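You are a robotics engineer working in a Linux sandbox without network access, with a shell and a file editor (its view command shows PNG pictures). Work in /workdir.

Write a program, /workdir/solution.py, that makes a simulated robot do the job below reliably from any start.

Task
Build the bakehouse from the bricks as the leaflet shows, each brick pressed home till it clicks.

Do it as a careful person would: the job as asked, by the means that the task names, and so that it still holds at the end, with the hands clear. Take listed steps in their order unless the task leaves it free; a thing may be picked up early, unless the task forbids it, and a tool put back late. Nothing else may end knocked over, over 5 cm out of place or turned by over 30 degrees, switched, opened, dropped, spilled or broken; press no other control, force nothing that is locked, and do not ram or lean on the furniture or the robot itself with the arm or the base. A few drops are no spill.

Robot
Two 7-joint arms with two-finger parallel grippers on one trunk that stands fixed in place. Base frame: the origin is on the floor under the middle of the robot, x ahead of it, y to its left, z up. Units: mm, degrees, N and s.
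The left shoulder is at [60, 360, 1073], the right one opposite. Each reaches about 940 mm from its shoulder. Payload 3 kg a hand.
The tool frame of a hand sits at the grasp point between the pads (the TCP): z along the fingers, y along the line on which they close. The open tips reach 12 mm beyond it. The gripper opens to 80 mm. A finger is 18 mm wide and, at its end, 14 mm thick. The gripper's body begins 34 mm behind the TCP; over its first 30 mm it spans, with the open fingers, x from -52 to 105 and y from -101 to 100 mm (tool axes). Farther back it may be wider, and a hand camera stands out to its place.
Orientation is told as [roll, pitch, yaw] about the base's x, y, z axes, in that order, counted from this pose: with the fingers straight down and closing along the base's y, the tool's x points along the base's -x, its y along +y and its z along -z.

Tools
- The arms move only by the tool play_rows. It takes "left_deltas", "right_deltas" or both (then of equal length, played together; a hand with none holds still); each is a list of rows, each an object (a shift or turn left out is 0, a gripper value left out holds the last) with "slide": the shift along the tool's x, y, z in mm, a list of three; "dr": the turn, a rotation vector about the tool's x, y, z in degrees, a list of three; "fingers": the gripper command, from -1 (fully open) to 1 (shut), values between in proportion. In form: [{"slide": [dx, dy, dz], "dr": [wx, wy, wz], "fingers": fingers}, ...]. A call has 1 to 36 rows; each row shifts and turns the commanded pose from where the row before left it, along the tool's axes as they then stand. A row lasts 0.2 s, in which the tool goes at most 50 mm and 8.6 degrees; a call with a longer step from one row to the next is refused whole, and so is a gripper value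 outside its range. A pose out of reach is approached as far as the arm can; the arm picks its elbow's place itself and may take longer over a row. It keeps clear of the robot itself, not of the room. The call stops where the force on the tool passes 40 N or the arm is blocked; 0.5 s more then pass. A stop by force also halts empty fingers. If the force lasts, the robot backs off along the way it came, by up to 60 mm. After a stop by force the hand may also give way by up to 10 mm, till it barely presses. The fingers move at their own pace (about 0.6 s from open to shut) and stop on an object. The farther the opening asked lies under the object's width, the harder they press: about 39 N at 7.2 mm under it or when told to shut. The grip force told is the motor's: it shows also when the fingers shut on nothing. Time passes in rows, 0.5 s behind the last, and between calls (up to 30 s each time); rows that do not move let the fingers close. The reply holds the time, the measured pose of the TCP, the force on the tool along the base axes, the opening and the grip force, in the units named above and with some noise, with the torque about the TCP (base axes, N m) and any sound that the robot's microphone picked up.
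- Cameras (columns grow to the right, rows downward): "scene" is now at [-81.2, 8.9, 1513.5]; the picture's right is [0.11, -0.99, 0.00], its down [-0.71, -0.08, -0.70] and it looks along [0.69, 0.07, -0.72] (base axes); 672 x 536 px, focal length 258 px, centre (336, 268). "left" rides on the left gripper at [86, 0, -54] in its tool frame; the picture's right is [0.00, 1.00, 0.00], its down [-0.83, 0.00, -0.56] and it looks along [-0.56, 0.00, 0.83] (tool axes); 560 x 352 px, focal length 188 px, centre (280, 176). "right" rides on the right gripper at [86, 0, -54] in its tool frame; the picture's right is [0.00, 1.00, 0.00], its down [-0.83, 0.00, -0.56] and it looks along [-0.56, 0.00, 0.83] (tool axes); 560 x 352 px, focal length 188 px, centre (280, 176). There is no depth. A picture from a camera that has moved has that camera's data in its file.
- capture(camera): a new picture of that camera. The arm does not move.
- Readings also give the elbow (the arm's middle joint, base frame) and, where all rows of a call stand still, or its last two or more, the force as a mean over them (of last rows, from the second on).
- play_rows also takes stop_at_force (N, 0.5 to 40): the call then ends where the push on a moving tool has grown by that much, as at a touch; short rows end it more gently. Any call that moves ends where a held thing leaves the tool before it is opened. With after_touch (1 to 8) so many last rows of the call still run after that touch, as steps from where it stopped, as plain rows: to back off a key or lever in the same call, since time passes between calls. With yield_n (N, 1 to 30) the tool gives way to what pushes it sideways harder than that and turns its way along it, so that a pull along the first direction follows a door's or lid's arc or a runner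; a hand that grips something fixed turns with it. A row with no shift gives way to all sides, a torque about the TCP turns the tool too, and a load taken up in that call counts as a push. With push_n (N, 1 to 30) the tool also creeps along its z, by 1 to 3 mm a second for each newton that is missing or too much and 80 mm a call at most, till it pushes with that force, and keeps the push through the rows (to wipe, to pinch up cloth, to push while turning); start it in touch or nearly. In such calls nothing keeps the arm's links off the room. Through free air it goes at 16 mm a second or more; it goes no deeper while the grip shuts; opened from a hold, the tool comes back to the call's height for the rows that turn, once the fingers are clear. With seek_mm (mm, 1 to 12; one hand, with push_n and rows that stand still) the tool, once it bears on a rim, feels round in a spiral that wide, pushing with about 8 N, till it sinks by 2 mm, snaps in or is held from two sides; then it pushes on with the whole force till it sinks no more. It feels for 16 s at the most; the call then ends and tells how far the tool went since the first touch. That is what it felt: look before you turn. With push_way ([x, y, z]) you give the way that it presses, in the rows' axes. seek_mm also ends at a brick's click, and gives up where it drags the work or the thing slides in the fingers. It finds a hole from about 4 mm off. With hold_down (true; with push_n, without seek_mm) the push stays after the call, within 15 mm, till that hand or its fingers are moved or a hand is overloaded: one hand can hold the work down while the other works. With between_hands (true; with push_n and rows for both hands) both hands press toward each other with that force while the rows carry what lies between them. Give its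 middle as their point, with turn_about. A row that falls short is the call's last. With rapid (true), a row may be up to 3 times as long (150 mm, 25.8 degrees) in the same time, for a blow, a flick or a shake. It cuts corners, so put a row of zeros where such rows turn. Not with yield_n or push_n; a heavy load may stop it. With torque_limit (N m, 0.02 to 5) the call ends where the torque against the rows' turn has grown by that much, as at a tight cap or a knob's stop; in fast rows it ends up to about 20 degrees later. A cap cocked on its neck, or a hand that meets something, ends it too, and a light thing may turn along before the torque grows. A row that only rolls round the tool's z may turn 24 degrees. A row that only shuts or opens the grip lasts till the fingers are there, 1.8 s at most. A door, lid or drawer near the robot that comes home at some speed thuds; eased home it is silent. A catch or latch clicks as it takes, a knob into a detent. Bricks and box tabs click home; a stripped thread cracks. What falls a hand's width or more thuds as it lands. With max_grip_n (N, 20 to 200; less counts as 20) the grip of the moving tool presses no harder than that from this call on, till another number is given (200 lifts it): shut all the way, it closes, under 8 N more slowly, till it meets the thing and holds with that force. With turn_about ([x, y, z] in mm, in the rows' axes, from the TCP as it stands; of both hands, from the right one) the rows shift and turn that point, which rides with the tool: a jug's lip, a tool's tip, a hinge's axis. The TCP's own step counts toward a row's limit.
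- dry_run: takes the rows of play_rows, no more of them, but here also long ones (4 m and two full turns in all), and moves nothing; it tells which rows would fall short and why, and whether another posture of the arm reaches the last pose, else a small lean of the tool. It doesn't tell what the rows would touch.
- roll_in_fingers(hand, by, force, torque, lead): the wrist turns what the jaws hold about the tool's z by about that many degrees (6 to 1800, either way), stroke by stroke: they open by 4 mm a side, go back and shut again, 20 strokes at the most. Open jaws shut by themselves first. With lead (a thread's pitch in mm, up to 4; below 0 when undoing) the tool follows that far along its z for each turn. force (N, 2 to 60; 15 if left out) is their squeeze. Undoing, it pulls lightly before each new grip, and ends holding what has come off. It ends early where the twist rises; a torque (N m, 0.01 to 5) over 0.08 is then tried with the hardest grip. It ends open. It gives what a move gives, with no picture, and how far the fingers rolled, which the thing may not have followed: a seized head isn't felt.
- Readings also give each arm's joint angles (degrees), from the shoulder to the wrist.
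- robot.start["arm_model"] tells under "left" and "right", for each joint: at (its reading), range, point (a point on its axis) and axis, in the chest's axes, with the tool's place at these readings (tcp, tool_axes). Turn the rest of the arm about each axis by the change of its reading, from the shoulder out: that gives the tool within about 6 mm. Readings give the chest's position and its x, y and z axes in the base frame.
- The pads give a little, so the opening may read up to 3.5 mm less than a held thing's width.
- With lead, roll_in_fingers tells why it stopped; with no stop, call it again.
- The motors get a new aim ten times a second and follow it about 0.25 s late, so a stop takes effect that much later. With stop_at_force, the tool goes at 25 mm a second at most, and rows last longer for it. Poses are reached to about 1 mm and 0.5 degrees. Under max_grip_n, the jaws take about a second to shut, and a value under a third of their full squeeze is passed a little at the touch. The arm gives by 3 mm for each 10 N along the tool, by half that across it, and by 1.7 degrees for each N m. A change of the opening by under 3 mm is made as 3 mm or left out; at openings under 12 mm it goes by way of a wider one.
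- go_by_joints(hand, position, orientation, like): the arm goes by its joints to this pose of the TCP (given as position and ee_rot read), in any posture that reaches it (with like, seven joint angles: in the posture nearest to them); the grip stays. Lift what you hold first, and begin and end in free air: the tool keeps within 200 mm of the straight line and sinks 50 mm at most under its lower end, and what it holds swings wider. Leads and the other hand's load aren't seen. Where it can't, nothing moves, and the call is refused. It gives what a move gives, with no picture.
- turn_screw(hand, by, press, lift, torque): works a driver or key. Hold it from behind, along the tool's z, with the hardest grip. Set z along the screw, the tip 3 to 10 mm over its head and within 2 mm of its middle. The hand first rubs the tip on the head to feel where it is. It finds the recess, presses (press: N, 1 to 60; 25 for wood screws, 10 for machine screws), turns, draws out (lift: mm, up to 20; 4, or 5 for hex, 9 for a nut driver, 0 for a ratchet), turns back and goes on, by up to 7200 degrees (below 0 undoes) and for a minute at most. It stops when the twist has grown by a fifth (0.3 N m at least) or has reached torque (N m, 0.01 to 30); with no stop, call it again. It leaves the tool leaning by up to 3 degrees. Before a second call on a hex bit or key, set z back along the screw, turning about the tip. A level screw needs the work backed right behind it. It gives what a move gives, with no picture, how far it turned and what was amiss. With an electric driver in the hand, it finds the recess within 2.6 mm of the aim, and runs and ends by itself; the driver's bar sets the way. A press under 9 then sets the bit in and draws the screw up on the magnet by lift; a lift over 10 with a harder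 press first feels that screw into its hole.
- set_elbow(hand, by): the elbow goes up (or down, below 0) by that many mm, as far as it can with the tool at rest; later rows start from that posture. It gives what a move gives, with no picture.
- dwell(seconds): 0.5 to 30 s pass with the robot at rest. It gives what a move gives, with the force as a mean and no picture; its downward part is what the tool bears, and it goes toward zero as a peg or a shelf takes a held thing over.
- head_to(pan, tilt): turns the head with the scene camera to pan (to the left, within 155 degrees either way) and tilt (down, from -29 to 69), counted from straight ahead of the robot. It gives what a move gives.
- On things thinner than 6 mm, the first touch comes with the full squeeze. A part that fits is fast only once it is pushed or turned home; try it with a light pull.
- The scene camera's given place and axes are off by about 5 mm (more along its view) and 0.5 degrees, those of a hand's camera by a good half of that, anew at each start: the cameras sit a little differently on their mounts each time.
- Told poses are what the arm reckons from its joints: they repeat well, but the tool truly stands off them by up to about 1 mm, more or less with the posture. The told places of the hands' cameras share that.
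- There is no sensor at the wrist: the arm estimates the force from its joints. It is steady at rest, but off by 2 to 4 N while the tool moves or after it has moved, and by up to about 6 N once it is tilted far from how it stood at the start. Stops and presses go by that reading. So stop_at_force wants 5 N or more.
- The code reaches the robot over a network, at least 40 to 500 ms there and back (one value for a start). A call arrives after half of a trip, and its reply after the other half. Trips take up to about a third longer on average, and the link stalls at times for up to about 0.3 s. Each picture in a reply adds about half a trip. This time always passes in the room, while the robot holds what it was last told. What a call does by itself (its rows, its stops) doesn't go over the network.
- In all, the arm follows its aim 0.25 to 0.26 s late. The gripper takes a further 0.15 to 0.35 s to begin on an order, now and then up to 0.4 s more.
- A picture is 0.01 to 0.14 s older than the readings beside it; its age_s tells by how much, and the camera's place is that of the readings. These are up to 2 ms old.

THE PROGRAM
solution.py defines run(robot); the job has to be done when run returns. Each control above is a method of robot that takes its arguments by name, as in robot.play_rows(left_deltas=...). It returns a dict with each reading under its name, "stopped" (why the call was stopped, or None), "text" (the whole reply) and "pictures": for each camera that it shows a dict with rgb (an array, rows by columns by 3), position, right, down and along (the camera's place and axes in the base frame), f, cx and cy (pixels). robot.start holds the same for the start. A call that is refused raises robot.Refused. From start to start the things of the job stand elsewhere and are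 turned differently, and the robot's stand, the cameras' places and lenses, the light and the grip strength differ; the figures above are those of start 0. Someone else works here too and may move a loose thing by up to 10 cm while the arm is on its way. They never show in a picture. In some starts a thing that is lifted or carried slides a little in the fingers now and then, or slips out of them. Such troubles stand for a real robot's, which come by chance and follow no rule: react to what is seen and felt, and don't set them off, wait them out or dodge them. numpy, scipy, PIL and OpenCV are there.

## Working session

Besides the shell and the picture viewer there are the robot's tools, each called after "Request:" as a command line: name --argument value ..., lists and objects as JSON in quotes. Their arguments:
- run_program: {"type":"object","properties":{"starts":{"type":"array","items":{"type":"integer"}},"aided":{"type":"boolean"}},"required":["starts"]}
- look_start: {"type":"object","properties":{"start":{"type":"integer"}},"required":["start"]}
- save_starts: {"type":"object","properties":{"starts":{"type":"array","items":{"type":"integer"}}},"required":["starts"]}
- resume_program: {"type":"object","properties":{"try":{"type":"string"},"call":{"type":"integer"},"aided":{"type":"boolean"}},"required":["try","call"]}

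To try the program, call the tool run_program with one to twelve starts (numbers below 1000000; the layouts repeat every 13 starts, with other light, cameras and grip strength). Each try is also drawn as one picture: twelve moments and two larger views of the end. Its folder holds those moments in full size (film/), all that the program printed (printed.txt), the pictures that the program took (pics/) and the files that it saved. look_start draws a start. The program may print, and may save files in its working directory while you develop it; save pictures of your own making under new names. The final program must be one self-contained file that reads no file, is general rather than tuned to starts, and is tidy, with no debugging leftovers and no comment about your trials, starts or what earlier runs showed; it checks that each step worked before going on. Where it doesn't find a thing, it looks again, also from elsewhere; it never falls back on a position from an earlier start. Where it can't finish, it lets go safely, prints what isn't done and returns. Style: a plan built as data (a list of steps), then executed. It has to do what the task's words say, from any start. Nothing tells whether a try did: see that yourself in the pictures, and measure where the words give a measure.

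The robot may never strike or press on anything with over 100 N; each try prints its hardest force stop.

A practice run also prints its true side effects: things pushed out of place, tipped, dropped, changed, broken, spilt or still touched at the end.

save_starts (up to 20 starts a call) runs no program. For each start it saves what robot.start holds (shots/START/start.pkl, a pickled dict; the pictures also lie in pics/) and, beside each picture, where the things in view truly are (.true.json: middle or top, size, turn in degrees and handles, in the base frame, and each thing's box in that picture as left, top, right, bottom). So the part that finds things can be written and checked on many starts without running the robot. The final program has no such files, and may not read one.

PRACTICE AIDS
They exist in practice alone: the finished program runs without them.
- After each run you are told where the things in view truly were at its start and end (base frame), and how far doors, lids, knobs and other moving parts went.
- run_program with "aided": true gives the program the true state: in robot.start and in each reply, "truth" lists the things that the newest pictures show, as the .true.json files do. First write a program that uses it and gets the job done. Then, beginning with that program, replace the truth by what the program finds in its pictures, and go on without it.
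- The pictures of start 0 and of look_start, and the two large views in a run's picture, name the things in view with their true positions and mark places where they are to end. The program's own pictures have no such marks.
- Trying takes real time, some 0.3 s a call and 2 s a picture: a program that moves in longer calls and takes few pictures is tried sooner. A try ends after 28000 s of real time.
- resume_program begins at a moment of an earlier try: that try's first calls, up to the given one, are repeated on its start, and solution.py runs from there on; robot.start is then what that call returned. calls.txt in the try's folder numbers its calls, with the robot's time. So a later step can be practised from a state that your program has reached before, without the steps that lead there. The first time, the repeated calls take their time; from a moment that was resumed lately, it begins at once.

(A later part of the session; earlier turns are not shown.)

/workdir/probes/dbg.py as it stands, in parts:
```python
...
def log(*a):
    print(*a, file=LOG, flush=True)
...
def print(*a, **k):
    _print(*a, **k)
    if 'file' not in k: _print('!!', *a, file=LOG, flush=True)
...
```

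Request:
run_program --starts '[0,1,2,3,4,5,6,7,8,10,11,12]' --aided true

```text
start 0: the program ran to its end; ended at 1597 s after 741 calls; force stops 0; side effects: none; picture: runs/024_start0/film.png
truly, at the start (base frame, mm): green base plate middle [746.0, -206.0, 745.0], turned 83.0 degrees; orange two-by-two building plate middle [667.0, 221.0, 745.0], turned 88.0 degrees; grey two-by-two brick middle [850.0, -334.0, 752.0], turned 168.0 degrees; grey two-by-two brick middle [645.0, -71.0, 752.0], turned -35.0 degrees; white two-by-six arch brick middle [768.0, -23.0, 752.0], turned -157.0 degrees; white two-by-two brick middle [650.0, -327.0, 752.0], turned -71.0 degrees; white two-by-two brick middle [610.0, 193.0, 752.0], turned -96.0 degrees; brown two-by-eight building plate middle [642.0, 342.0, 745.0], turned -133.0 degrees; red two-by-two brick middle [777.0, -386.0, 752.0], turned -54.0 degrees; red two-by-three sloped brick middle [905.0, -138.0, 752.0], turned -146.0 degrees; red two-by-three sloped brick middle [647.0, -1.0, 752.0], turned 46.0 degrees; black two-by-two brick middle [714.0, -327.0, 752.0], turned -91.0 degrees; brown two-by-two brick middle [804.0, 329.0, 752.0], turned -118.0 degrees; yellow two-by-two sloped brick middle [613.0, -233.0, 752.0], turned 36.0 degrees; white round brick middle [671.0, 133.0, 752.0], turned 126.0 degrees
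truly, at the end (base frame, mm): green base plate middle [598.0, -226.0, 745.0], turned 86.0 degrees; orange two-by-two building plate middle [580.0, -241.0, 752.0], turned -94.0 degrees; grey two-by-two brick middle [578.0, -273.0, 758.0], turned 176.0 degrees; grey two-by-two brick middle [583.0, -209.0, 758.0], turned -94.0 degrees; white two-by-six arch brick middle [581.0, -241.0, 777.0], turned -94.0 degrees; white two-by-two brick middle [578.0, -273.0, 797.0], turned -4.0 degrees; white two-by-two brick middle [583.0, -209.0, 796.0], turned 176.0 degrees; brown two-by-eight building plate middle [581.0, -241.0, 809.0], turned -94.0 degrees; red two-by-two brick middle [581.0, -241.0, 822.0], turned -94.0 degrees; red two-by-three sloped brick middle [782.0, -181.0, 752.0], turned -175.0 degrees; red two-by-three sloped brick middle [578.0, -281.0, 822.0], turned -94.0 degrees; black two-by-two brick middle [715.0, -327.0, 752.0], turned -91.0 degrees; brown two-by-two brick middle [804.0, 329.0, 752.0], turned -118.0 degrees; yellow two-by-two sloped brick middle [600.0, -413.0, 752.0], turned 36.0 degrees; white round brick middle [671.0, 133.0, 752.0], turned 126.0 degrees
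Trying again, since no grey brick is to be found.
Trying again, since the fingers didn't come to rest on the red slope.
Trying again, since the fingers didn't come to rest on the red slope.
Trying again, since the right hand didn't get all the way down.
Trying again, since the right hand didn't get where it was sent.
Trying again, since the red slope met something on its way down.
Trying again, since the red slope met something on its way down.
Trying again, since the red slope met something on its way down.
Trying again, since the red slope met something on its way down.
Not done: step 7, the red slope.
Not done: step 8, the black brick.
Not done: step 9, the brown brick.
Not done: step 10, the white round brick.
Not done: step 10, the yellow slope.

start 1: the program ran to its end; ended at 883 s after 475 calls; force stops 0; side effects: none; picture: runs/024_start1/film.png
truly, at the start (base frame, mm): green base plate middle [782.0, -127.0, 745.0], turned 109.0 degrees; orange two-by-two building plate middle [647.0, 123.0, 745.0], turned 143.0 degrees; grey two-by-two brick middle [855.0, -332.0, 752.0], turned 49.0 degrees; grey two-by-two brick middle [868.0, -437.0, 752.0], turned 93.0 degrees; white two-by-six arch brick middle [659.0, 377.0, 752.0], turned 144.0 degrees; white two-by-two brick middle [644.0, -225.0, 752.0], turned -91.0 degrees; white two-by-two brick middle [916.0, 300.0, 752.0], turned 174.0 degrees; brown two-by-eight building plate middle [778.0, 90.0, 745.0], turned 25.0 degrees; red two-by-two brick middle [696.0, 11.0, 752.0], turned -170.0 degrees; red two-by-three sloped brick middle [618.0, 5.0, 752.0], turned -77.0 degrees; red two-by-three sloped brick middle [716.0, -453.0, 752.0], turned -24.0 degrees; black two-by-two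 brick middle [745.0, -349.0, 752.0], turned 173.0 degrees; brown two-by-two brick middle [626.0, 231.0, 752.0], turned 109.0 degrees; yellow two-by-two sloped brick middle [662.0, -111.0, 752.0], turned -177.0 degrees; white round brick middle [580.0, 153.0, 752.0], turned -88.0 degrees
truly, at the end (base frame, mm): green base plate middle [798.0, -207.0, 745.0], turned 111.0 degrees; grey two-by-two brick middle [796.0, -157.0, 758.0], turned 21.0 degrees; grey two-by-two brick middle [819.0, -216.0, 758.0], turned 21.0 degrees; white two-by-six arch brick middle [807.0, -187.0, 777.0], turned -69.0 degrees; white two-by-two brick middle [796.0, -157.0, 797.0], turned -159.0 degrees; brown two-by-eight building plate middle [808.0, -187.0, 809.0], turned 111.0 degrees; red two-by-two brick middle [807.0, -187.0, 822.0], turned -159.0 degrees; red two-by-three sloped brick middle [793.0, -149.0, 822.0], turned 111.0 degrees; red two-by-three sloped brick middle [822.0, -224.0, 822.0], turned -69.0 degrees; black two-by-two brick middle [807.0, -187.0, 841.0], turned 111.0 degrees; brown two-by-two brick middle [792.0, -279.0, 758.0], turned -159.0 degrees; yellow two-by-two sloped brick middle [792.0, -279.0, 777.0], turned -69.0 degrees

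start 2: the program ran to its end; ended at 2330 s after 1103 calls; force stops 0; side effects: none; picture: runs/024_start2/film.png
truly, at the start (base frame, mm): green base plate middle [749.0, -118.0, 745.0], turned 90.0 degrees; orange two-by-two building plate middle [738.0, 216.0, 745.0], turned 73.0 degrees; grey two-by-two brick middle [887.0, -268.0, 752.0], turned 36.0 degrees; grey two-by-two brick middle [727.0, -347.0, 752.0], turned 41.0 degrees; white two-by-six arch brick middle [888.0, -133.0, 752.0], turned -75.0 degrees; white two-by-two brick middle [616.0, -310.0, 752.0], turned -132.0 degrees; white two-by-two brick middle [655.0, 27.0, 752.0], turned 174.0 degrees; brown two-by-eight building plate middle [910.0, 169.0, 745.0], turned 153.0 degrees; red two-by-two brick middle [801.0, -406.0, 752.0], turned 173.0 degrees; red two-by-three sloped brick middle [680.0, -425.0, 752.0], turned 115.0 degrees; red two-by-three sloped brick middle [603.0, -415.0, 752.0], turned 1.0 degrees; black two-by-two brick middle [650.0, -501.0, 752.0], turned 97.0 degrees; brown two-by-two brick middle [659.0, 263.0, 752.0], turned 10.0 degrees; yellow two-by-two sloped brick middle [689.0, -264.0, 752.0], turned -67.0 degrees; white round brick middle [796.0, 190.0, 752.0], turned -148.0 degrees
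truly, at the end (base frame, mm): green base plate middle [682.0, -117.0, 745.0], turned 87.0 degrees; orange two-by-two building plate middle [698.0, -102.0, 752.0], turned -93.0 degrees; grey two-by-two brick middle [700.0, -70.0, 758.0], turned 87.0 degrees; grey two-by-two brick middle [697.0, -134.0, 758.0], turned 87.0 degrees; white two-by-six arch brick middle [698.0, -102.0, 777.0], turned -93.0 degrees; white two-by-two brick middle [697.0, -134.0, 797.0], turned -93.0 degrees; white two-by-two brick middle [700.0, -70.0, 797.0], turned 177.0 degrees; brown two-by-eight building plate middle [699.0, -102.0, 809.0], turned -93.0 degrees; red two-by-two brick middle [699.0, -102.0, 822.0], turned -93.0 degrees; red two-by-three sloped brick middle [701.0, -62.0, 822.0], turned 87.0 degrees; red two-by-three sloped brick middle [697.0, -142.0, 822.0], turned -93.0 degrees; black two-by-two brick middle [699.0, -102.0, 842.0], turned 87.0 degrees; brown two-by-two brick middle [647.0, -180.0, 758.0], turned 177.0 degrees; yellow two-by-two sloped brick middle [647.0, -180.0, 777.0], turned -93.0 degrees; white round brick middle [707.0, -111.0, 861.0], turned -171.0 degrees
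Trying again, since no grey brick is to be found.
Trying again, since no grey brick is to be found.
Trying again, since no grey brick is to be found.
Trying again, since the right hand didn't get where it was sent.
While recovering: the red brick has left the fingers.
Trying again, since the right hand didn't get where it was sent.
While recovering: the red slope has left the fingers.

start 3: the program ran to its end; ended at 951 s after 508 calls; force stops 1, the hardest at 40 N; side effects: none; picture: runs/024_start3/film.png
truly, at the start (base frame, mm): green base plate middle [715.0, 6.0, 745.0], turned -6.0 degrees; orange two-by-two building plate middle [669.0, 259.0, 745.0], turned 178.0 degrees; grey two-by-two brick middle [628.0, -456.0, 752.0], turned -81.0 degrees; grey two-by-two brick middle [730.0, -133.0, 752.0], turned -87.0 degrees; white two-by-six arch brick middle [619.0, 354.0, 752.0], turned -90.0 degrees; white two-by-two brick middle [722.0, -220.0, 752.0], turned -178.0 degrees; white two-by-two brick middle [787.0, 298.0, 752.0], turned 47.0 degrees; brown two-by-eight building plate middle [821.0, 155.0, 745.0], turned 164.0 degrees; red two-by-two brick middle [877.0, -172.0, 752.0], turned -152.0 degrees; red two-by-three sloped brick middle [855.0, -241.0, 752.0], turned 144.0 degrees; red two-by-three sloped brick middle [925.0, -285.0, 752.0], turned -97.0 degrees; black two-by-two brick middle [647.0, -334.0, 752.0], turned 69.0 degrees; brown two-by-two brick middle [612.0, 202.0, 752.0], turned -44.0 degrees; yellow two-by-two sloped brick middle [934.0, -492.0, 752.0], turned 133.0 degrees; white round brick middle [583.0, -1.0, 752.0], turned 141.0 degrees
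truly, at the end (base frame, mm): green base plate middle [678.0, -91.0, 745.0], turned -8.0 degrees; orange two-by-two building plate middle [664.0, -73.0, 752.0], turned 172.0 degrees; grey two-by-two brick middle [696.0, -78.0, 758.0], turned 172.0 degrees; grey two-by-two brick middle [633.0, -68.0, 758.0], turned -98.0 degrees; white two-by-six arch brick middle [664.0, -73.0, 777.0], turned -8.0 degrees; white two-by-two brick middle [633.0, -68.0, 797.0], turned 172.0 degrees; white two-by-two brick middle [696.0, -78.0, 797.0], turned 81.0 degrees; brown two-by-eight building plate middle [664.0, -73.0, 809.0], turned 172.0 degrees; red two-by-two brick middle [664.0, -73.0, 822.0], turned 82.0 degrees; red two-by-three sloped brick middle [704.0, -79.0, 822.0], turned -8.0 degrees; red two-by-three sloped brick middle [625.0, -67.0, 822.0], turned 172.0 degrees; black two-by-two brick middle [664.0, -73.0, 841.0], turned 81.0 degrees; brown two-by-two brick middle [736.0, -132.0, 758.0], turned 82.0 degrees; yellow two-by-two sloped brick middle [736.0, -132.0, 777.0], turned -9.0 degrees; white round brick middle [673.0, -66.0, 861.0], turned 104.0 degrees
Trying again, since the fingers didn't come to rest on the red slope.
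Trying again, since the fingers didn't come to rest on the red slope.
Trying again, since the right hand didn't get all the way down.
Trying again, since the fingers didn't come to rest on the red slope.

start 4: the program ran to its end; ended at 1006 s after 540 calls; force stops 0; side effects: none; picture: runs/024_start4/film.png
truly, at the start (base frame, mm): green base plate middle [829.0, 22.0, 745.0], turned 178.0 degrees; orange two-by-two building plate middle [694.0, 166.0, 745.0], turned 158.0 degrees; grey two-by-two brick middle [837.0, -356.0, 752.0], turned -84.0 degrees; grey two-by-two brick middle [751.0, -163.0, 752.0], turned 7.0 degrees; white two-by-six arch brick middle [711.0, 376.0, 752.0], turned -107.0 degrees; white two-by-two brick middle [678.0, 29.0, 752.0], turned -42.0 degrees; white two-by-two brick middle [757.0, 145.0, 752.0], turned 32.0 degrees; brown two-by-eight building plate middle [883.0, 362.0, 745.0], turned -31.0 degrees; red two-by-two brick middle [597.0, -86.0, 752.0], turned 153.0 degrees; red two-by-three sloped brick middle [782.0, -102.0, 752.0], turned 133.0 degrees; red two-by-three sloped brick middle [672.0, -220.0, 752.0], turned 155.0 degrees; black two-by-two brick middle [748.0, -407.0, 752.0], turned -19.0 degrees; brown two-by-two brick middle [668.0, -59.0, 752.0], turned 14.0 degrees; yellow two-by-two sloped brick middle [686.0, -346.0, 752.0], turned 46.0 degrees; white round brick middle [611.0, 166.0, 752.0], turned -23.0 degrees
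truly, at the end (base frame, mm): green base plate middle [687.0, -140.0, 745.0], turned 178.0 degrees; orange two-by-two building plate middle [672.0, -123.0, 752.0], turned 178.0 degrees; grey two-by-two brick middle [704.0, -125.0, 758.0], turned 178.0 degrees; grey two-by-two brick middle [640.0, -122.0, 758.0], turned -2.0 degrees; white two-by-six arch brick middle [672.0, -123.0, 777.0], turned -2.0 degrees; white two-by-two brick middle [704.0, -125.0, 797.0], turned -92.0 degrees; white two-by-two brick middle [640.0, -122.0, 797.0], turned -2.0 degrees; brown two-by-eight building plate middle [672.0, -123.0, 809.0], turned -2.0 degrees; red two-by-two brick middle [672.0, -123.0, 822.0], turned 178.0 degrees; red two-by-three sloped brick middle [712.0, -125.0, 822.0], turned -2.0 degrees; red two-by-three sloped brick middle [632.0, -122.0, 822.0], turned 178.0 degrees; black two-by-two brick middle [672.0, -123.0, 841.0], turned 88.0 degrees; brown two-by-two brick middle [750.0, -175.0, 758.0], turned -2.0 degrees; yellow two-by-two sloped brick middle [750.0, -175.0, 777.0], turned -2.0 degrees; white round brick middle [680.0, -115.0, 861.0], turned -17.0 degrees
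Trying again, since the left hand didn't get where it was sent.
While recovering: the orange plate has left the fingers.
Trying again, since the left hand didn't get where it was sent.
While recovering: the long brown plate has left the fingers.
Trying again, since the house isn't where it was.

start 5: the program ran to its end; ended at 2322 s after 1098 calls; force stops 0; side effects: none; picture: runs/024_start5/film.png
truly, at the start (base frame, mm): green base plate middle [780.0, 56.0, 745.0], turned 99.0 degrees; orange two-by-two building plate middle [632.0, 403.0, 745.0], turned -156.0 degrees; grey two-by-two brick middle [759.0, -250.0, 752.0], turned 58.0 degrees; grey two-by-two brick middle [759.0, -74.0, 752.0], turned 80.0 degrees; white two-by-six arch brick middle [614.0, 223.0, 752.0], turned 129.0 degrees; white two-by-two brick middle [690.0, -165.0, 752.0], turned 6.0 degrees; white two-by-two brick middle [768.0, 498.0, 752.0], turned 110.0 degrees; brown two-by-eight building plate middle [752.0, 285.0, 745.0], turned -165.0 degrees; red two-by-two brick middle [885.0, -116.0, 752.0], turned 146.0 degrees; red two-by-three sloped brick middle [628.0, -181.0, 752.0], turned -156.0 degrees; red two-by-three sloped brick middle [668.0, -4.0, 752.0], turned -42.0 degrees; black two-by-two brick middle [646.0, -292.0, 752.0], turned 172.0 degrees; brown two-by-two brick middle [706.0, 205.0, 752.0], turned -157.0 degrees; yellow two-by-two sloped brick middle [601.0, -99.0, 752.0], turned 65.0 degrees; white round brick middle [626.0, 82.0, 752.0], turned -172.0 degrees
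truly, at the end (base frame, mm): green base plate middle [689.0, 29.0, 745.0], turned 101.0 degrees; orange two-by-two building plate middle [702.0, 47.0, 752.0], turned -169.0 degrees; grey two-by-two brick middle [765.0, -256.0, 752.0], turned -93.0 degrees; grey two-by-two brick middle [751.0, -119.0, 752.0], turned 49.0 degrees; white two-by-six arch brick middle [614.0, 223.0, 752.0], turned 129.0 degrees; white two-by-two brick middle [691.0, -165.0, 752.0], turned 6.0 degrees; white two-by-two brick middle [768.0, 498.0, 752.0], turned 110.0 degrees; brown two-by-eight building plate middle [752.0, 285.0, 745.0], turned -165.0 degrees; red two-by-two brick middle [885.0, -116.0, 752.0], turned 146.0 degrees; red two-by-three sloped brick middle [628.0, -181.0, 752.0], turned -156.0 degrees; red two-by-three sloped brick middle [584.0, 0.0, 752.0], turned -71.0 degrees; black two-by-two brick middle [646.0, -292.0, 752.0], turned 172.0 degrees; brown two-by-two brick middle [706.0, 205.0, 752.0], turned -157.0 degrees; yellow two-by-two sloped brick middle [601.0, -99.0, 752.0], turned 65.0 degrees; white round brick middle [585.0, 74.0, 752.0], turned -172.0 degrees
Trying again, since what the fingers hold is no grey brick.
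Trying again, since the house isn't where it was.
Trying again, since the grey brick doesn't go onto its studs.
Trying again, since the grey brick doesn't go onto its studs.
Trying again, since the grey brick doesn't go onto its studs.
Trying again, since the grey brick doesn't go onto its studs.
Trying again, since the grey brick doesn't go onto its studs.
Trying again, since the grey brick doesn't go onto its studs.
Not done: step 3, the grey brick.
Not done: step 3, the grey brick.
Not done: step 4, the white arch.
Not done: step 5, the white brick.
Not done: step 5, the white brick.
Not done: step 6, the long brown plate.
Not done: step 7, the red brick.
Not done: step 7, the red slope.
Not done: step 7, the red slope.
Not done: step 8, the black brick.
Not done: step 9, the brown brick.
Not done: step 10, the white round brick.
Not done: step 10, the yellow slope.

start 6: the program ran to its end; ended at 1059 s after 486 calls; force stops 0; side effects: none; picture: runs/024_start6/film.png
truly, at the start (base frame, mm): green base plate middle [842.0, -20.0, 745.0], turned -46.0 degrees; orange two-by-two building plate middle [587.0, 161.0, 745.0], turned -74.0 degrees; grey two-by-two brick middle [688.0, -9.0, 752.0], turned -145.0 degrees; grey two-by-two brick middle [606.0, 87.0, 752.0], turned -68.0 degrees; white two-by-six arch brick middle [715.0, 186.0, 752.0], turned 96.0 degrees; white two-by-two brick middle [685.0, -218.0, 752.0], turned -176.0 degrees; white two-by-two brick middle [656.0, 143.0, 752.0], turned 162.0 degrees; brown two-by-eight building plate middle [824.0, 214.0, 745.0], turned -143.0 degrees; red two-by-two brick middle [819.0, -372.0, 752.0], turned 155.0 degrees; red two-by-three sloped brick middle [618.0, -109.0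, 752.0], turned 18.0 degrees; red two-by-three sloped brick middle [610.0, -39.0, 752.0], turned -97.0 degrees; black two-by-two brick middle [710.0, -135.0, 752.0], turned -29.0 degrees; brown two-by-two brick middle [717.0, 393.0, 752.0], turned -102.0 degrees; yellow two-by-two sloped brick middle [676.0, -387.0, 752.0], turned -152.0 degrees; white round brick middle [766.0, 117.0, 752.0], turned -82.0 degrees
truly, at the end (base frame, mm): green base plate middle [743.0, -41.0, 745.0], turned -47.0 degrees; orange two-by-two building plate middle [744.0, -18.0, 752.0], turned -47.0 degrees; grey two-by-two brick middle [723.0, 5.0, 758.0], turned -137.0 degrees; grey two-by-two brick middle [766.0, -42.0, 758.0], turned 43.0 degrees; white two-by-six arch brick middle [744.0, -18.0, 777.0], turned 133.0 degrees; white two-by-two brick middle [723.0, 5.0, 797.0], turned 133.0 degrees; white two-by-two brick middle [766.0, -42.0, 797.0], turned 133.0 degrees; brown two-by-eight building plate middle [744.0, -18.0, 809.0], turned -47.0 degrees; red two-by-two brick middle [745.0, -18.0, 822.0], turned -137.0 degrees; red two-by-three sloped brick middle [772.0, -47.0, 822.0], turned -47.0 degrees; red two-by-three sloped brick middle [717.0, 11.0, 822.0], turned 133.0 degrees; black two-by-two brick middle [745.0, -18.0, 842.0], turned -47.0 degrees; brown two-by-two brick middle [763.0, -110.0, 758.0], turned 43.0 degrees; yellow two-by-two sloped brick middle [763.0, -110.0, 777.0], turned -47.0 degrees; white round brick middle [756.0, -18.0, 861.0], turned -104.0 degrees

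start 7: the program ran to its end; ended at 1631 s after 756 calls; force stops 1, the hardest at 40 N; side effects: none; picture: runs/024_start7/film.png
truly, at the start (base frame, mm): green base plate middle [800.0, 67.0, 745.0], turned 8.0 degrees; orange two-by-two building plate middle [629.0, -95.0, 745.0], turned 36.0 degrees; grey two-by-two brick middle [785.0, -42.0, 752.0], turned 177.0 degrees; grey two-by-two brick middle [675.0, -18.0, 752.0], turned -178.0 degrees; white two-by-six arch brick middle [770.0, 209.0, 752.0], turned 26.0 degrees; white two-by-two brick middle [811.0, -415.0, 752.0], turned 148.0 degrees; white two-by-two brick middle [624.0, 298.0, 752.0], turned -159.0 degrees; brown two-by-eight building plate middle [643.0, 480.0, 745.0], turned 149.0 degrees; red two-by-two brick middle [729.0, -153.0, 752.0], turned -163.0 degrees; red two-by-three sloped brick middle [699.0, -329.0, 752.0], turned -151.0 degrees; red two-by-three sloped brick middle [615.0, 56.0, 752.0], turned -172.0 degrees; black two-by-two brick middle [923.0, -196.0, 752.0], turned -108.0 degrees; brown two-by-two brick middle [862.0, 304.0, 752.0], turned 170.0 degrees; yellow two-by-two sloped brick middle [612.0, -20.0, 752.0], turned -172.0 degrees; white round brick middle [579.0, 245.0, 752.0], turned 117.0 degrees
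truly, at the end (base frame, mm): green base plate middle [664.0, 102.0, 745.0], turned 8.0 degrees; orange two-by-two building plate middle [646.0, 116.0, 752.0], turned 8.0 degrees; grey two-by-two brick middle [614.0, 111.0, 758.0], turned -172.0 degrees; grey two-by-two brick middle [677.0, 120.0, 758.0], turned -172.0 degrees; white two-by-six arch brick middle [646.0, 116.0, 777.0], turned 8.0 degrees; white two-by-two brick middle [614.0, 111.0, 797.0], turned 98.0 degrees; white two-by-two brick middle [677.0, 120.0, 797.0], turned -172.0 degrees; brown two-by-eight building plate middle [646.0, 116.0, 809.0], turned -172.0 degrees; red two-by-two brick middle [646.0, 116.0, 822.0], turned -172.0 degrees; red two-by-three sloped brick middle [685.0, 122.0, 822.0], turned 8.0 degrees; red two-by-three sloped brick middle [606.0, 110.0, 822.0], turned -172.0 degrees; black two-by-two brick middle [646.0, 116.0, 841.0], turned -172.0 degrees; brown two-by-two brick middle [732.0, 80.0, 758.0], turned 8.0 degrees; yellow two-by-two sloped brick middle [732.0, 80.0, 777.0], turned 8.0 degrees; white round brick middle [652.0, 125.0, 861.0], turned 158.0 degrees
Trying again, since no grey brick is to be found.
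Trying again, since no grey brick is to be found.

start 8: the program ran to its end; ended at 1301 s after 575 calls; force stops 0; side effects: none; picture: runs/024_start8/film.png
truly, at the start (base frame, mm): green base plate middle [820.0, 190.0, 745.0], turned -174.0 degrees; orange two-by-two building plate middle [773.0, -35.0, 745.0], turned -166.0 degrees; grey two-by-two brick middle [844.0, -19.0, 752.0], turned -93.0 degrees; grey two-by-two brick middle [809.0, -305.0, 752.0], turned 44.0 degrees; white two-by-six arch brick middle [716.0, 393.0, 752.0], turned 86.0 degrees; white two-by-two brick middle [740.0, 46.0, 752.0], turned 101.0 degrees; white two-by-two brick middle [670.0, 280.0, 752.0], turned -146.0 degrees; brown two-by-eight building plate middle [630.0, 392.0, 745.0], turned -108.0 degrees; red two-by-two brick middle [809.0, -226.0, 752.0], turned 79.0 degrees; red two-by-three sloped brick middle [696.0, -251.0, 752.0], turned -122.0 degrees; red two-by-three sloped brick middle [611.0, -166.0, 752.0], turned -151.0 degrees; black two-by-two brick middle [879.0, 39.0, 752.0], turned -58.0 degrees; brown two-by-two brick middle [657.0, 178.0, 752.0], turned -162.0 degrees; yellow two-by-two sloped brick middle [792.0, -104.0, 752.0], turned -39.0 degrees; white round brick middle [887.0, 390.0, 752.0], turned -136.0 degrees
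truly, at the end (base frame, mm): green base plate middle [661.0, 152.0, 745.0], turned -175.0 degrees; orange two-by-two building plate middle [644.0, 167.0, 752.0], turned 95.0 degrees; grey two-by-two brick middle [676.0, 170.0, 758.0], turned -85.0 degrees; grey two-by-two brick middle [612.0, 164.0, 758.0], turned 5.0 degrees; white two-by-six arch brick middle [644.0, 167.0, 777.0], turned -175.0 degrees; white two-by-two brick middle [612.0, 164.0, 797.0], turned 95.0 degrees; white two-by-two brick middle [675.0, 170.0, 797.0], turned -175.0 degrees; brown two-by-eight building plate middle [644.0, 167.0, 809.0], turned 5.0 degrees; red two-by-two brick middle [644.0, 167.0, 822.0], turned -175.0 degrees; red two-by-three sloped brick middle [604.0, 163.0, 822.0], turned -174.0 degrees; red two-by-three sloped brick middle [683.0, 171.0, 822.0], turned 5.0 degrees; black two-by-two brick middle [644.0, 167.0, 841.0], turned -85.0 degrees; brown two-by-two brick middle [728.0, 126.0, 758.0], turned -175.0 degrees; yellow two-by-two sloped brick middle [728.0, 126.0, 777.0], turned 6.0 degrees; white round brick middle [651.0, 176.0, 860.0], turned -41.0 degrees
Trying again, since the right hand didn't get where it was sent.
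Trying again, since the left hand didn't get where it was sent.

start 10: the program ran to its end; ended at 2260 s after 925 calls; force stops 1, the hardest at 40 N; side effects: none; picture: runs/024_start10/film.png
truly, at the start (base frame, mm): green base plate middle [797.0, 141.0, 745.0], turned -26.0 degrees; orange two-by-two building plate middle [620.0, 339.0, 745.0], turned -104.0 degrees; grey two-by-two brick middle [859.0, -395.0, 752.0], turned 80.0 degrees; grey two-by-two brick middle [813.0, -36.0, 752.0], turned -142.0 degrees; white two-by-six arch brick middle [754.0, -155.0, 752.0], turned 104.0 degrees; white two-by-two brick middle [673.0, -25.0, 752.0], turned -83.0 degrees; white two-by-two brick middle [665.0, 245.0, 752.0], turned -7.0 degrees; brown two-by-eight building plate middle [775.0, 345.0, 745.0], turned -7.0 degrees; red two-by-two brick middle [668.0, -232.0, 752.0], turned -131.0 degrees; red two-by-three sloped brick middle [605.0, 115.0, 752.0], turned 112.0 degrees; red two-by-three sloped brick middle [731.0, -354.0, 752.0], turned -80.0 degrees; black two-by-two brick middle [886.0, -44.0, 752.0], turned 74.0 degrees; brown two-by-two brick middle [598.0, 44.0, 752.0], turned -174.0 degrees; yellow two-by-two sloped brick middle [852.0, -264.0, 752.0], turned -26.0 degrees; white round brick middle [620.0, -70.0, 752.0], turned -102.0 degrees
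truly, at the end (base frame, mm): green base plate middle [679.0, 3.0, 745.0], turned -27.0 degrees; orange two-by-two building plate middle [672.0, 25.0, 752.0], turned -117.0 degrees; grey two-by-two brick middle [700.0, 10.0, 758.0], turned 63.0 degrees; grey two-by-two brick middle [643.0, 39.0, 758.0], turned -27.0 degrees; white two-by-six arch brick middle [672.0, 25.0, 777.0], turned 153.0 degrees; white two-by-two brick middle [643.0, 39.0, 797.0], turned -27.0 degrees; white two-by-two brick middle [700.0, 10.0, 797.0], turned 63.0 degrees; brown two-by-eight building plate middle [672.0, 25.0, 809.0], turned -27.0 degrees; red two-by-two brick middle [672.0, 25.0, 822.0], turned -117.0 degrees; red two-by-three sloped brick middle [636.0, 43.0, 822.0], turned 153.0 degrees; red two-by-three sloped brick middle [708.0, 7.0, 822.0], turned -27.0 degrees; black two-by-two brick middle [867.0, -76.0, 752.0], turned 73.0 degrees; brown two-by-two brick middle [661.0, -119.0, 752.0], turned 156.0 degrees; yellow two-by-two sloped brick middle [852.0, -264.0, 752.0], turned -26.0 degrees; white round brick middle [620.0, -70.0, 752.0], turned -102.0 degrees
Trying again, since there is no way to get at the black brick.
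Trying again, since the right hand didn't get all the way down.
Trying again, since no black brick is to be found.
Trying again, since no black brick is to be found.
Trying again, since no black brick is to be found.
Trying again, since no black brick is to be found.
Trying again, since no black brick is to be found.
Trying again, since no black brick is to be found.
Not done: step 8, the black brick.
Not done: step 9, the brown brick.
Not done: step 10, the white round brick.
Not done: step 10, the yellow slope.

start 11: the program ran to its end; ended at 1836 s after 712 calls; force stops 0; side effects: none; picture: runs/024_start11/film.png
truly, at the start (base frame, mm): green base plate middle [800.0, -92.0, 745.0], turned 136.0 degrees; orange two-by-two building plate middle [788.0, 176.0, 745.0], turned 21.0 degrees; grey two-by-two brick middle [658.0, -24.0, 752.0], turned 164.0 degrees; grey two-by-two brick middle [656.0, -105.0, 752.0], turned -80.0 degrees; white two-by-six arch brick middle [803.0, 434.0, 752.0], turned 31.0 degrees; white two-by-two brick middle [692.0, -384.0, 752.0], turned -48.0 degrees; white two-by-two brick middle [737.0, 41.0, 752.0], turned -56.0 degrees; brown two-by-eight building plate middle [626.0, 174.0, 745.0], turned -97.0 degrees; red two-by-two brick middle [733.0, -322.0, 752.0], turned 131.0 degrees; red two-by-three sloped brick middle [595.0, -130.0, 752.0], turned 12.0 degrees; red two-by-three sloped brick middle [850.0, -318.0, 752.0], turned -14.0 degrees; black two-by-two brick middle [743.0, -229.0, 752.0], turned -60.0 degrees; brown two-by-two brick middle [634.0, 361.0, 752.0], turned 4.0 degrees; yellow two-by-two sloped brick middle [665.0, -262.0, 752.0], turned -47.0 degrees; white round brick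 middle [770.0, 279.0, 752.0], turned -31.0 degrees
truly, at the end (base frame, mm): green base plate middle [681.0, 6.0, 745.0], turned 136.0 degrees; orange two-by-two building plate middle [680.0, 29.0, 752.0], turned 136.0 degrees; grey two-by-two brick middle [657.0, 51.0, 758.0], turned 136.0 degrees; grey two-by-two brick middle [656.0, -105.0, 752.0], turned -80.0 degrees; white two-by-six arch brick middle [803.0, 435.0, 752.0], turned 31.0 degrees; white two-by-two brick middle [692.0, -384.0, 752.0], turned -48.0 degrees; white two-by-two brick middle [749.0, 104.0, 752.0], turned -57.0 degrees; brown two-by-eight building plate middle [626.0, 174.0, 745.0], turned -97.0 degrees; red two-by-two brick middle [733.0, -322.0, 752.0], turned 131.0 degrees; red two-by-three sloped brick middle [595.0, -130.0, 752.0], turned 12.0 degrees; red two-by-three sloped brick middle [850.0, -318.0, 752.0], turned -14.0 degrees; black two-by-two brick middle [743.0, -229.0, 752.0], turned -60.0 degrees; brown two-by-two brick middle [634.0, 361.0, 752.0], turned 4.0 degrees; yellow two-by-two sloped brick middle [665.0, -262.0, 752.0], turned -47.0 degrees; white round brick middle [770.0, 279.0, 752.0], turned -31.0 degrees
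Trying again, since no grey brick is to be found.
Trying again, since no grey brick is to be found.
Trying again, since no grey brick is to be found.
Trying again, since no grey brick is to be found.
Trying again, since no grey brick is to be found.
Trying again, since no grey brick is to be found.
Trying again, since no grey brick is to be found.
Trying again, since no grey brick is to be found.
Not done: step 3, the grey brick.
Not done: step 4, the white arch.
Not done: step 5, the white brick.
Not done: step 5, the white brick.
Not done: step 6, the long brown plate.
Not done: step 7, the red brick.
Not done: step 7, the red slope.
Not done: step 7, the red slope.
Not done: step 8, the black brick.
Not done: step 9, the brown brick.
Not done: step 10, the white round brick.
Not done: step 10, the yellow slope.

start 12: the program ran to its end; ended at 1052 s after 469 calls; force stops 0; side effects: none; picture: runs/024_start12/film.png
truly, at the start (base frame, mm): green base plate middle [871.0, 118.0, 745.0], turned 123.0 degrees; orange two-by-two building plate middle [807.0, 526.0, 745.0], turned 18.0 degrees; grey two-by-two brick middle [656.0, -116.0, 752.0], turned -38.0 degrees; grey two-by-two brick middle [740.0, -309.0, 752.0], turned 176.0 degrees; white two-by-six arch brick middle [848.0, -53.0, 752.0], turned 24.0 degrees; white two-by-two brick middle [738.0, -219.0, 752.0], turned 101.0 degrees; white two-by-two brick middle [694.0, 290.0, 752.0], turned -2.0 degrees; brown two-by-eight building plate middle [633.0, 165.0, 745.0], turned 91.0 degrees; red two-by-two brick middle [747.0, -118.0, 752.0], turned 87.0 degrees; red two-by-three sloped brick middle [696.0, -44.0, 752.0], turned 135.0 degrees; red two-by-three sloped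 brick middle [680.0, -269.0, 752.0], turned 97.0 degrees; black two-by-two brick middle [750.0, 117.0, 752.0], turned 150.0 degrees; brown two-by-two brick middle [690.0, 186.0, 752.0], turned -119.0 degrees; yellow two-by-two sloped brick middle [592.0, -258.0, 752.0], turned 165.0 degrees; white round brick middle [837.0, 275.0, 752.0], turned 12.0 degrees
truly, at the end (base frame, mm): green base plate middle [715.0, 20.0, 745.0], turned 119.0 degrees; orange two-by-two building plate middle [721.0, 41.0, 752.0], turned 29.0 degrees; grey two-by-two brick middle [705.0, 69.0, 758.0], turned -61.0 degrees; grey two-by-two brick middle [737.0, 13.0, 758.0], turned -61.0 degrees; white two-by-six arch brick middle [721.0, 41.0, 777.0], turned 119.0 degrees; white two-by-two brick middle [705.0, 69.0, 797.0], turned -151.0 degrees; white two-by-two brick middle [737.0, 13.0, 796.0], turned 29.0 degrees; brown two-by-eight building plate middle [721.0, 41.0, 809.0], turned 119.0 degrees; red two-by-two brick middle [721.0, 41.0, 822.0], turned 119.0 degrees; red two-by-three sloped brick middle [702.0, 76.0, 822.0], turned 119.0 degrees; red two-by-three sloped brick middle [741.0, 6.0, 822.0], turned -61.0 degrees; black two-by-two brick middle [721.0, 41.0, 841.0], turned -151.0 degrees; brown two-by-two brick middle [718.0, -52.0, 758.0], turned -151.0 degrees; yellow two-by-two sloped brick middle [718.0, -52.0, 777.0], turned -61.0 degrees; white round brick middle [732.0, 38.0, 861.0], turned -48.0 degrees
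```

```bash
cd /workdir && grep -h 'TOUCH\|mount' runs/024_*/log.txt | cut -c1-130 | awk '/TOUCH/{print}' | tr '\n' ';' | sed 's/  TOUCH//g'; echo; grep -c 'pop' runs/024_*/log.txt; grep END runs/024_*/log.txt; for s in 0 2 7 10 11; do echo == $s; grep -m1 MAP runs/024_start$s/log.txt; done
```

```text
 left orange plate 739.8 seen 739.12; right black brick 739.9 seen 742.96; left orange plate 739.7 seen 739.2; right green base plate 740.2 seen 741.32; left green base plate 740.0 seen 739.15; right brown brick 739.9 seen 740.32; left orange plate 730.8 seen 738.96; left white arch 740.0 seen 740.64; right white brick 739.6 seen 740.46; left white brick 739.5 seen 739.62; right grey brick 739.9 seen 739.34; left white brick 740.1 seen 740.36; right grey brick 739.8 seen 739.44; left green base plate 739.8 seen 738.95; right white brick 739.9 seen 741.0; left white arch 740.4 seen 741.02; right brown brick 740.1 seen 740.87; left green base plate 740.2 seen 739.23; right white brick 740.0 seen 740.69; left white arch 739.4 seen 739.84; right white brick 739.8 seen 740.95; left orange plate 740.0 seen 738.84; right orange plate 740.0 seen 739.69; left white arch 739.7 seen 740.22; right red brick 740.0 seen 740.65;
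runs/024_start0/log.txt:1
runs/024_start1/log.txt:0
runs/024_start10/log.txt:0
runs/024_start11/log.txt:0
runs/024_start12/log.txt:0
runs/024_start2/log.txt:1
runs/024_start3/log.txt:0
runs/024_start4/log.txt:0
runs/024_start5/log.txt:0
runs/024_start6/log.txt:0
runs/024_start7/log.txt:0
runs/024_start8/log.txt:0
runs/024_start0/log.txt:END calls 741 cpu 137
runs/024_start1/log.txt:END calls 475 cpu 109
runs/024_start10/log.txt:END calls 925 cpu 193
runs/024_start11/log.txt:END calls 712 cpu 224
runs/024_start12/log.txt:END calls 469 cpu 100
runs/024_start2/log.txt:END calls 1103 cpu 202
runs/024_start3/log.txt:END calls 508 cpu 112
runs/024_start4/log.txt:END calls 540 cpu 124
runs/024_start5/log.txt:END calls 1098 cpu 155
runs/024_start6/log.txt:END calls 486 cpu 107
runs/024_start7/log.txt:END calls 756 cpu 163
runs/024_start8/log.txt:END calls 575 cpu 128
== 0
MAP 739.85 [('grey brick', [852.0, -336.0], 1.0), ('brown brick', [804.0, 329.0], 1.0), ('red brick', [779.0, -387.0], 1.0), ('white arch', [768.0, -21.0], 1.0), ('black brick', [715.0, -334.0], 0.68), ('white round brick', [671.0, 135.0], 1.0), ('orange plate', [666.0, 221.0], 1.0), ('white brick', [648.0, -327.0], 1.0), ('grey brick', [644.0, -70.0], 1.0), ('red slope', [648.0, -2.0], 1.0), ('white brick', [614.0, 183.0], 1.0), ('yellow slope', [613.0, -233.0], 1.0), ('long brown plate', [645.0, 344.0], 1.0), ('red slope', [905.0, -138.0], 1.0)]
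== 2
MAP 739.95 [('long brown plate', [914.0, 170.0], 1.0), ('white round brick', [797.0, 190.0], 0.95), ('orange plate', [740.0, 215.0], 1.0), ('grey brick', [728.0, -348.0], 1.0), ('yellow slope', [690.0, -263.0], 1.0), ('red slope', [680.0, -425.0], 1.0), ('brown brick', [660.0, 262.0], 0.97), ('white brick', [657.0, 24.0], 1.0), ('white brick', [617.0, -311.0], 1.0), ('red slope', [604.0, -416.0], 1.0), ('grey brick', [886.0, -265.0], 1.0), ('white arch', [893.0, -133.0], 0.98), ('red brick', [802.0, -405.0], 1.0), ('black brick', [650.0, -506.0], 1.0)]
== 7
MAP 740.0 [('black brick', [922.0, -193.0], 1.0), ('brown brick', [866.0, 309.0], 1.0), ('grey brick', [782.0, -41.0], 1.0), ('white arch', [771.0, 210.0], 1.0), ('red brick', [729.0, -152.0], 1.0), ('red slope', [700.0, -328.0], 1.0), ('grey brick', [673.0, -19.0], 0.76), ('orange plate', [630.0, -96.0], 1.0), ('white brick', [627.0, 300.0], 1.0), ('yellow slope', [610.0, -21.0], 1.0), ('red slope', [613.0, 56.0], 1.0), ('long brown plate', [643.0, 486.0], 0.88), ('white round brick', [579.0, 245.0], 0.95), ('white brick', [813.0, -415.0], 1.0)]
== 10
MAP 739.95 [('black brick', [890.0, -44.0], 1.0), ('grey brick', [814.0, -37.0], 1.0), ('white arch', [754.0, -155.0], 1.0), ('long brown plate', [774.0, 345.0], 1.0), ('white brick', [672.0, -24.0], 1.0), ('white brick', [666.0, 241.0], 1.0), ('white round brick', [620.0, -69.0], 1.0), ('orange plate', [619.0, 338.0], 1.0), ('red slope', [606.0, 117.0], 1.0), ('brown brick', [596.0, 48.0], 0.98), ('yellow slope', [852.0, -266.0], 1.0), ('red slope', [731.0, -351.0], 0.81), ('red brick', [669.0, -232.0], 1.0), ('grey brick', [858.0, -395.0], 1.0)]
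== 11
MAP 739.8 [('red slope', [850.0, -320.0], 1.0), ('white round brick', [770.0, 279.0], 0.99), ('white arch', [803.0, 436.0], 1.0), ('black brick', [743.0, -231.0], 1.0), ('white brick', [737.0, 41.0], 1.0), ('red brick', [732.0, -324.0], 1.0), ('white brick', [691.0, -386.0], 1.0), ('yellow slope', [665.0, -262.0], 1.0), ('grey brick', [658.0, -18.0], 0.76), ('grey brick', [656.0, -104.0], 0.51), ('brown brick', [636.0, 362.0], 1.0), ('long brown plate', [627.0, 174.0], 1.0), ('red slope', [595.0, -128.0], 1.0), ('orange plate', [824.0, 86.0], 1.0)]
```

View /workdir/runs/024_start1/film.png

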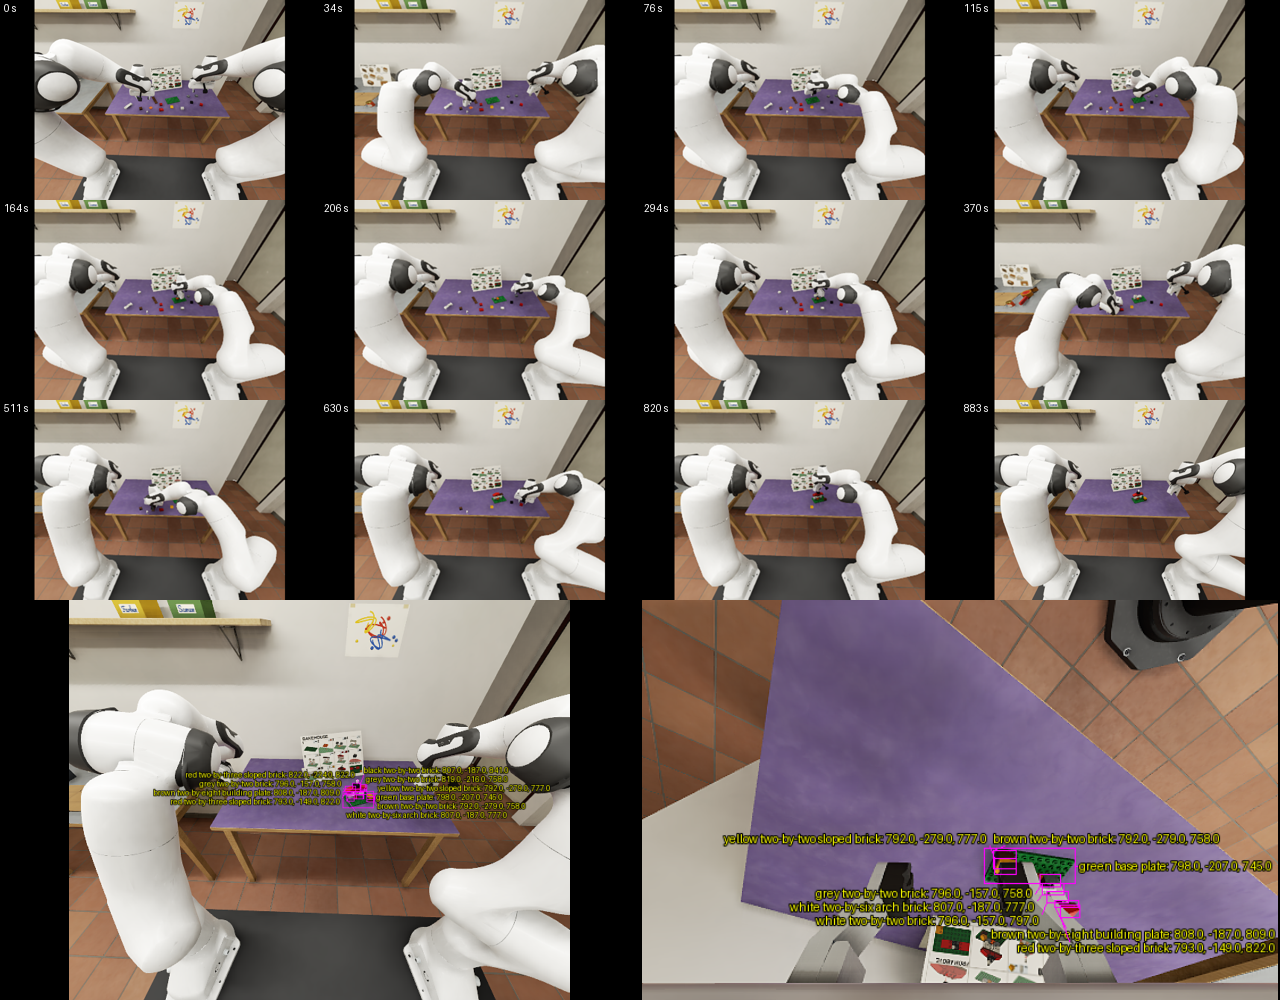

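```bash
cd /workdir && python - <<'P'
import re,glob
short={'orange plate':'orange two','grey brick':'grey two','white arch':'white two-by-six','white brick':'white two-by-two','long brown plate':'brown two-by-eight','red brick':'red two-by-two','red slope':'red two-by-three','black brick':'black two','brown brick':'brown two-by-two','white round brick':'white round','yellow slope':'yellow two'}
n=0
for f in sorted(glob.glob('runs/024_*/log.txt')):
    last=''
    for l in open(f):
        if l.startswith('  look'): last=l.split()[1]
        m=re.match(r'  examine (.*) -> (.*?) \[(.*?)\] ([\d.]+) \| (.*?) \[',l)
        if m:
            n+=1
            if not m[5].startswith(short.get(m[2],'x')) or float(m[4])>0.6: print(f.split('/')[1],last,l.strip()[:170])
print(n)
P
grep -n -B6 -A6 "didn't get where" runs/024_start4/log.txt | cut -c1-230 | head -50
```

```text
024_start0 v033 examine black brick -> black brick [601.41  42.16 742.68   0.     0.   -34.41] 0.3 | grey two-by-two brick [600.0, 43.0, 752.0] -35.0
024_start0 v102 examine red slope -> red slope [ 903.89 -138.54  756.51    0.      0.     35.02] 0.73 | red two-by-three sloped br [905.0, -138.0, 752.0] -146.0
024_start10 v086 examine grey brick -> grey brick [869.18 -78.05 749.33   0.     0.   -17.09] 0.85 | black two-by-two brick [867.0, -76.0, 752.0] 73.0
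024_start10 v106 examine grey brick -> grey brick [867.38 -76.76 740.93   0.     0.   -17.05] 0.57 | black two-by-two brick [867.0, -76.0, 752.0] 73.0
024_start10 v137 examine grey brick -> grey brick [867.72 -76.86 743.59   0.     0.   -16.74] 0.63 | black two-by-two brick [867.0, -76.0, 752.0] 73.0
024_start10 v162 examine grey brick -> grey brick [867.78 -76.33 743.6    0.     0.   -16.49] 0.62 | black two-by-two brick [867.0, -76.0, 752.0] 73.0
024_start10 v193 examine grey brick -> grey brick [867.89 -76.99 743.17   0.     0.   -16.89] 0.68 | black two-by-two brick [867.0, -76.0, 752.0] 73.0
024_start10 v230 examine grey brick -> grey brick [867.55 -76.67 743.11   0.     0.   -17.1 ] 0.75 | black two-by-two brick [867.0, -76.0, 752.0] 73.0
024_start10 v261 examine grey brick -> grey brick [868.9  -77.38 746.79   0.     0.   -16.82] 0.84 | black two-by-two brick [867.0, -76.0, 752.0] 73.0
024_start11 v047 examine white brick -> white brick [ 656.1  -105.08  739.7     0.      0.      9.88] 0.34 | grey two-by-two brick [656.0, -105.0, 752.0] -80.0
024_start11 v090 examine white brick -> white brick [ 656.17 -105.58  739.84    0.      0.     10.24] 0.35 | grey two-by-two brick [656.0, -105.0, 752.0] -80.0
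024_start11 v169 examine white brick -> white brick [ 655.97 -105.49  739.57    0.      0.     10.03] 0.32 | grey two-by-two brick [656.0, -105.0, 752.0] -80.0
024_start11 v254 examine white brick -> white brick [ 655.94 -105.38  739.92    0.      0.     10.08] 0.31 | grey two-by-two brick [656.0, -105.0, 752.0] -80.0
024_start2 v057 examine black brick -> black brick [ 726.93 -346.88  738.9     0.      0.     41.54] 0.3 | grey two-by-two brick [727.0, -348.0, 752.0] 41.0
024_start2 v082 examine black brick -> black brick [ 727.25 -347.35  739.3     0.      0.     41.58] 0.33 | grey two-by-two brick [727.0, -348.0, 752.0] 41.0
024_start2 v113 examine black brick -> black brick [ 727.19 -346.98  739.08    0.      0.     41.36] 0.34 | grey two-by-two brick [727.0, -348.0, 752.0] 41.0
024_start3 v060 examine red slope -> red slope [ 925.66 -282.1   743.45    0.      0.     84.7 ] 0.66 | red two-by-three sloped br [925.0, -285.0, 752.0] -97.0
024_start3 v062 examine red slope -> red slope [ 925.32 -287.14  750.88   -0.     -0.    -95.76] 0.67 | red two-by-three sloped br [924.0, -285.0, 752.0] -97.0
024_start5 v035 examine black brick -> black brick [759.24 -72.79 739.36   0.     0.    -9.62] 0.28 | grey two-by-two brick [759.0, -74.0, 752.0] 80.0
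024_start5 v036 examine white brick -> white brick [ 757.43 -249.15  738.53    0.      0.    -32.47] 0.3 | grey two-by-two brick [759.0, -250.0, 752.0] 58.0
024_start5 v059 examine black brick -> black brick [ 764.97 -255.24  739.65    0.      0.     -3.12] 0.3 | grey two-by-two brick [765.0, -256.0, 752.0] -93.0
024_start7 v047 examine white brick -> white brick [675.71 -17.92 739.04   0.     0.     2.09] 0.37 | grey two-by-two brick [675.0, -18.0, 752.0] -178.0
024_start7 v072 examine white brick -> white brick [675.57 -18.26 739.4    0.     0.     2.04] 0.4 | grey two-by-two brick [675.0, -18.0, 752.0] -178.0
024_start8 v035 examine white brick -> white brick [846.06 -19.13 746.78   0.     0.    -3.77] 0.79 | grey two-by-two brick [844.0, -19.0, 752.0] -93.0
024_start8 v089 examine grey brick -> grey brick [879.5   37.94 735.05   0.     0.    32.46] 0.41 | black two-by-two brick [879.0, 39.0, 752.0] -58.0
221
122-PERFORM Carry left orange plate [693.78 165.81 -22.08] tilt 0 step
123-   play c135 l 9 {'stop_at_force': 7} at [693.1 166.1 756. ] off [ 0.74  0.01 -0.55  0.   -0.2   0.02] F [-2.4, 0.6, 1.1] w 40.0  
124-   play c136 l 1 {'max_grip_n': 200} at [693.  166.  755.9] off [ 0.8  -0.12 -0.45  0.   -0.2   0.02] F [-2.4, 0.5, 0.9] w 30.9  
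125-  look v040 c138 left at [693.1 166.5 790.4] -22 t 288.3 cpu 47 J [29, 43, -13, 100, 14, 38, -14]
126-  load [ 0.87  0.18 -0.   -0.   -0.    0.13] 0.57
127-   play c139 l 13  at [684.3  43.1 795.3] off [163.76   1.18  -1.57   0.13   0.44 -40.91] F [0.5, 2.6, 0.0] w 0.0 stopped in row 6 (left hand): the held thing left the tool; the comman ['stopped in row 6 (left hand): the held 
128:!! Trying again, since the left hand didn't get where it was sent.
129-  look v041 c142 left at [648.3  60.5 915.2] 153 t 297.1 cpu 47 J [14, 26, 7, 121, -48, -2, -139]
130-  look v042 c144 left at [689.  178.9 786.3] 8 t 305.9 cpu 48 J [34, 44, -20, 101, 22, 39, 10]
131-!! While recovering: the orange plate has left the fingers.
132-  look v043 c147 left at [650.5 190.3 915.6] 164 t 314.7 cpu 49 J [13, 20, -6, 129, -55, -8, -131]
133-MAP 740.25 [('white brick', [757.0, 145.0], 1.0), ('white arch', [711.0, 377.0], 1.0), ('yellow slope', [687.0, -347.0], 1.0), ('white round brick', [610.0, 166.0], 1.0), ('grey brick', [836.0, -356.0], 1.0), ('black brick', [
134-STATE c147 built 0 next orange plate
--
294-PERFORM Carry left long brown plate [883.44 361.16 -30.6 ] tilt 15 step
295-   play c309 l 9 {'stop_at_force': 7} at [883.3 360.8 755.6] off [-0.04 -0.39  0.07  0.07 -0.1  -0.1 ] F [-0.4, 1.1, -0.4] w 41.1  
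296-   play c310 l 1 {'max_grip_n': 200} at [883.3 360.8 755.6] off [-0.04 -0.39  0.07 -0.03 -0.1  -0.1 ] F [-0.3, 1.0, -0.4] w 30.9  
297-  look v070 c312 left at [883.4 360.7 791.2] -30 t 595.2 cpu 79 J [4, 69, -10, 54, 23, 46, -43]
298-  load [ 1.05  0.21 -0.    0.    0.   -0.03] 0.52
299-   play c313 l 19  at [828.6 236.9 852.9] off [-139.5   365.07   36.29    5.67    0.04   20.29] F [-1.6, -0.2, -0.1] w 0.0 stopped in row 7 (left hand): the held thing left the tool; the comman ['heard: thud', 'stopped in row 
300:!! Trying again, since the left hand didn't get where it was sent.
301-  look v071 c316 left at [789.1 242.6 915.5] 171 t 605.4 cpu 80 J [-2, 35, 9, 106, -28, 5, -158]
302-  look v072 c318 left at [794.1 360.1 785.7] -31 t 612.7 cpu 81 J [9, 51, -11, 89, 31, 30, -53]
303-!! While recovering: the long brown plate has left the fingers.
304-  look v073 c321 left at [754.1 360.2 915.9] 180 t 619.8 cpu 81 J [-8, 29, 5, 117, -26, -1, -158]
305-MAP 740.25 [('yellow slope', [685.0, -347.0], 1.0), ('white round brick', [610.0, 166.0], 1.0), ('black brick', [749.0, -409.0], 0.81), ('red slope', [795.0, -300.0], 1.0), ('red slope', [630.0, -390.0], 1.0), ('brown brick', 
306-STATE c321 built 6 next long brown plate
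```

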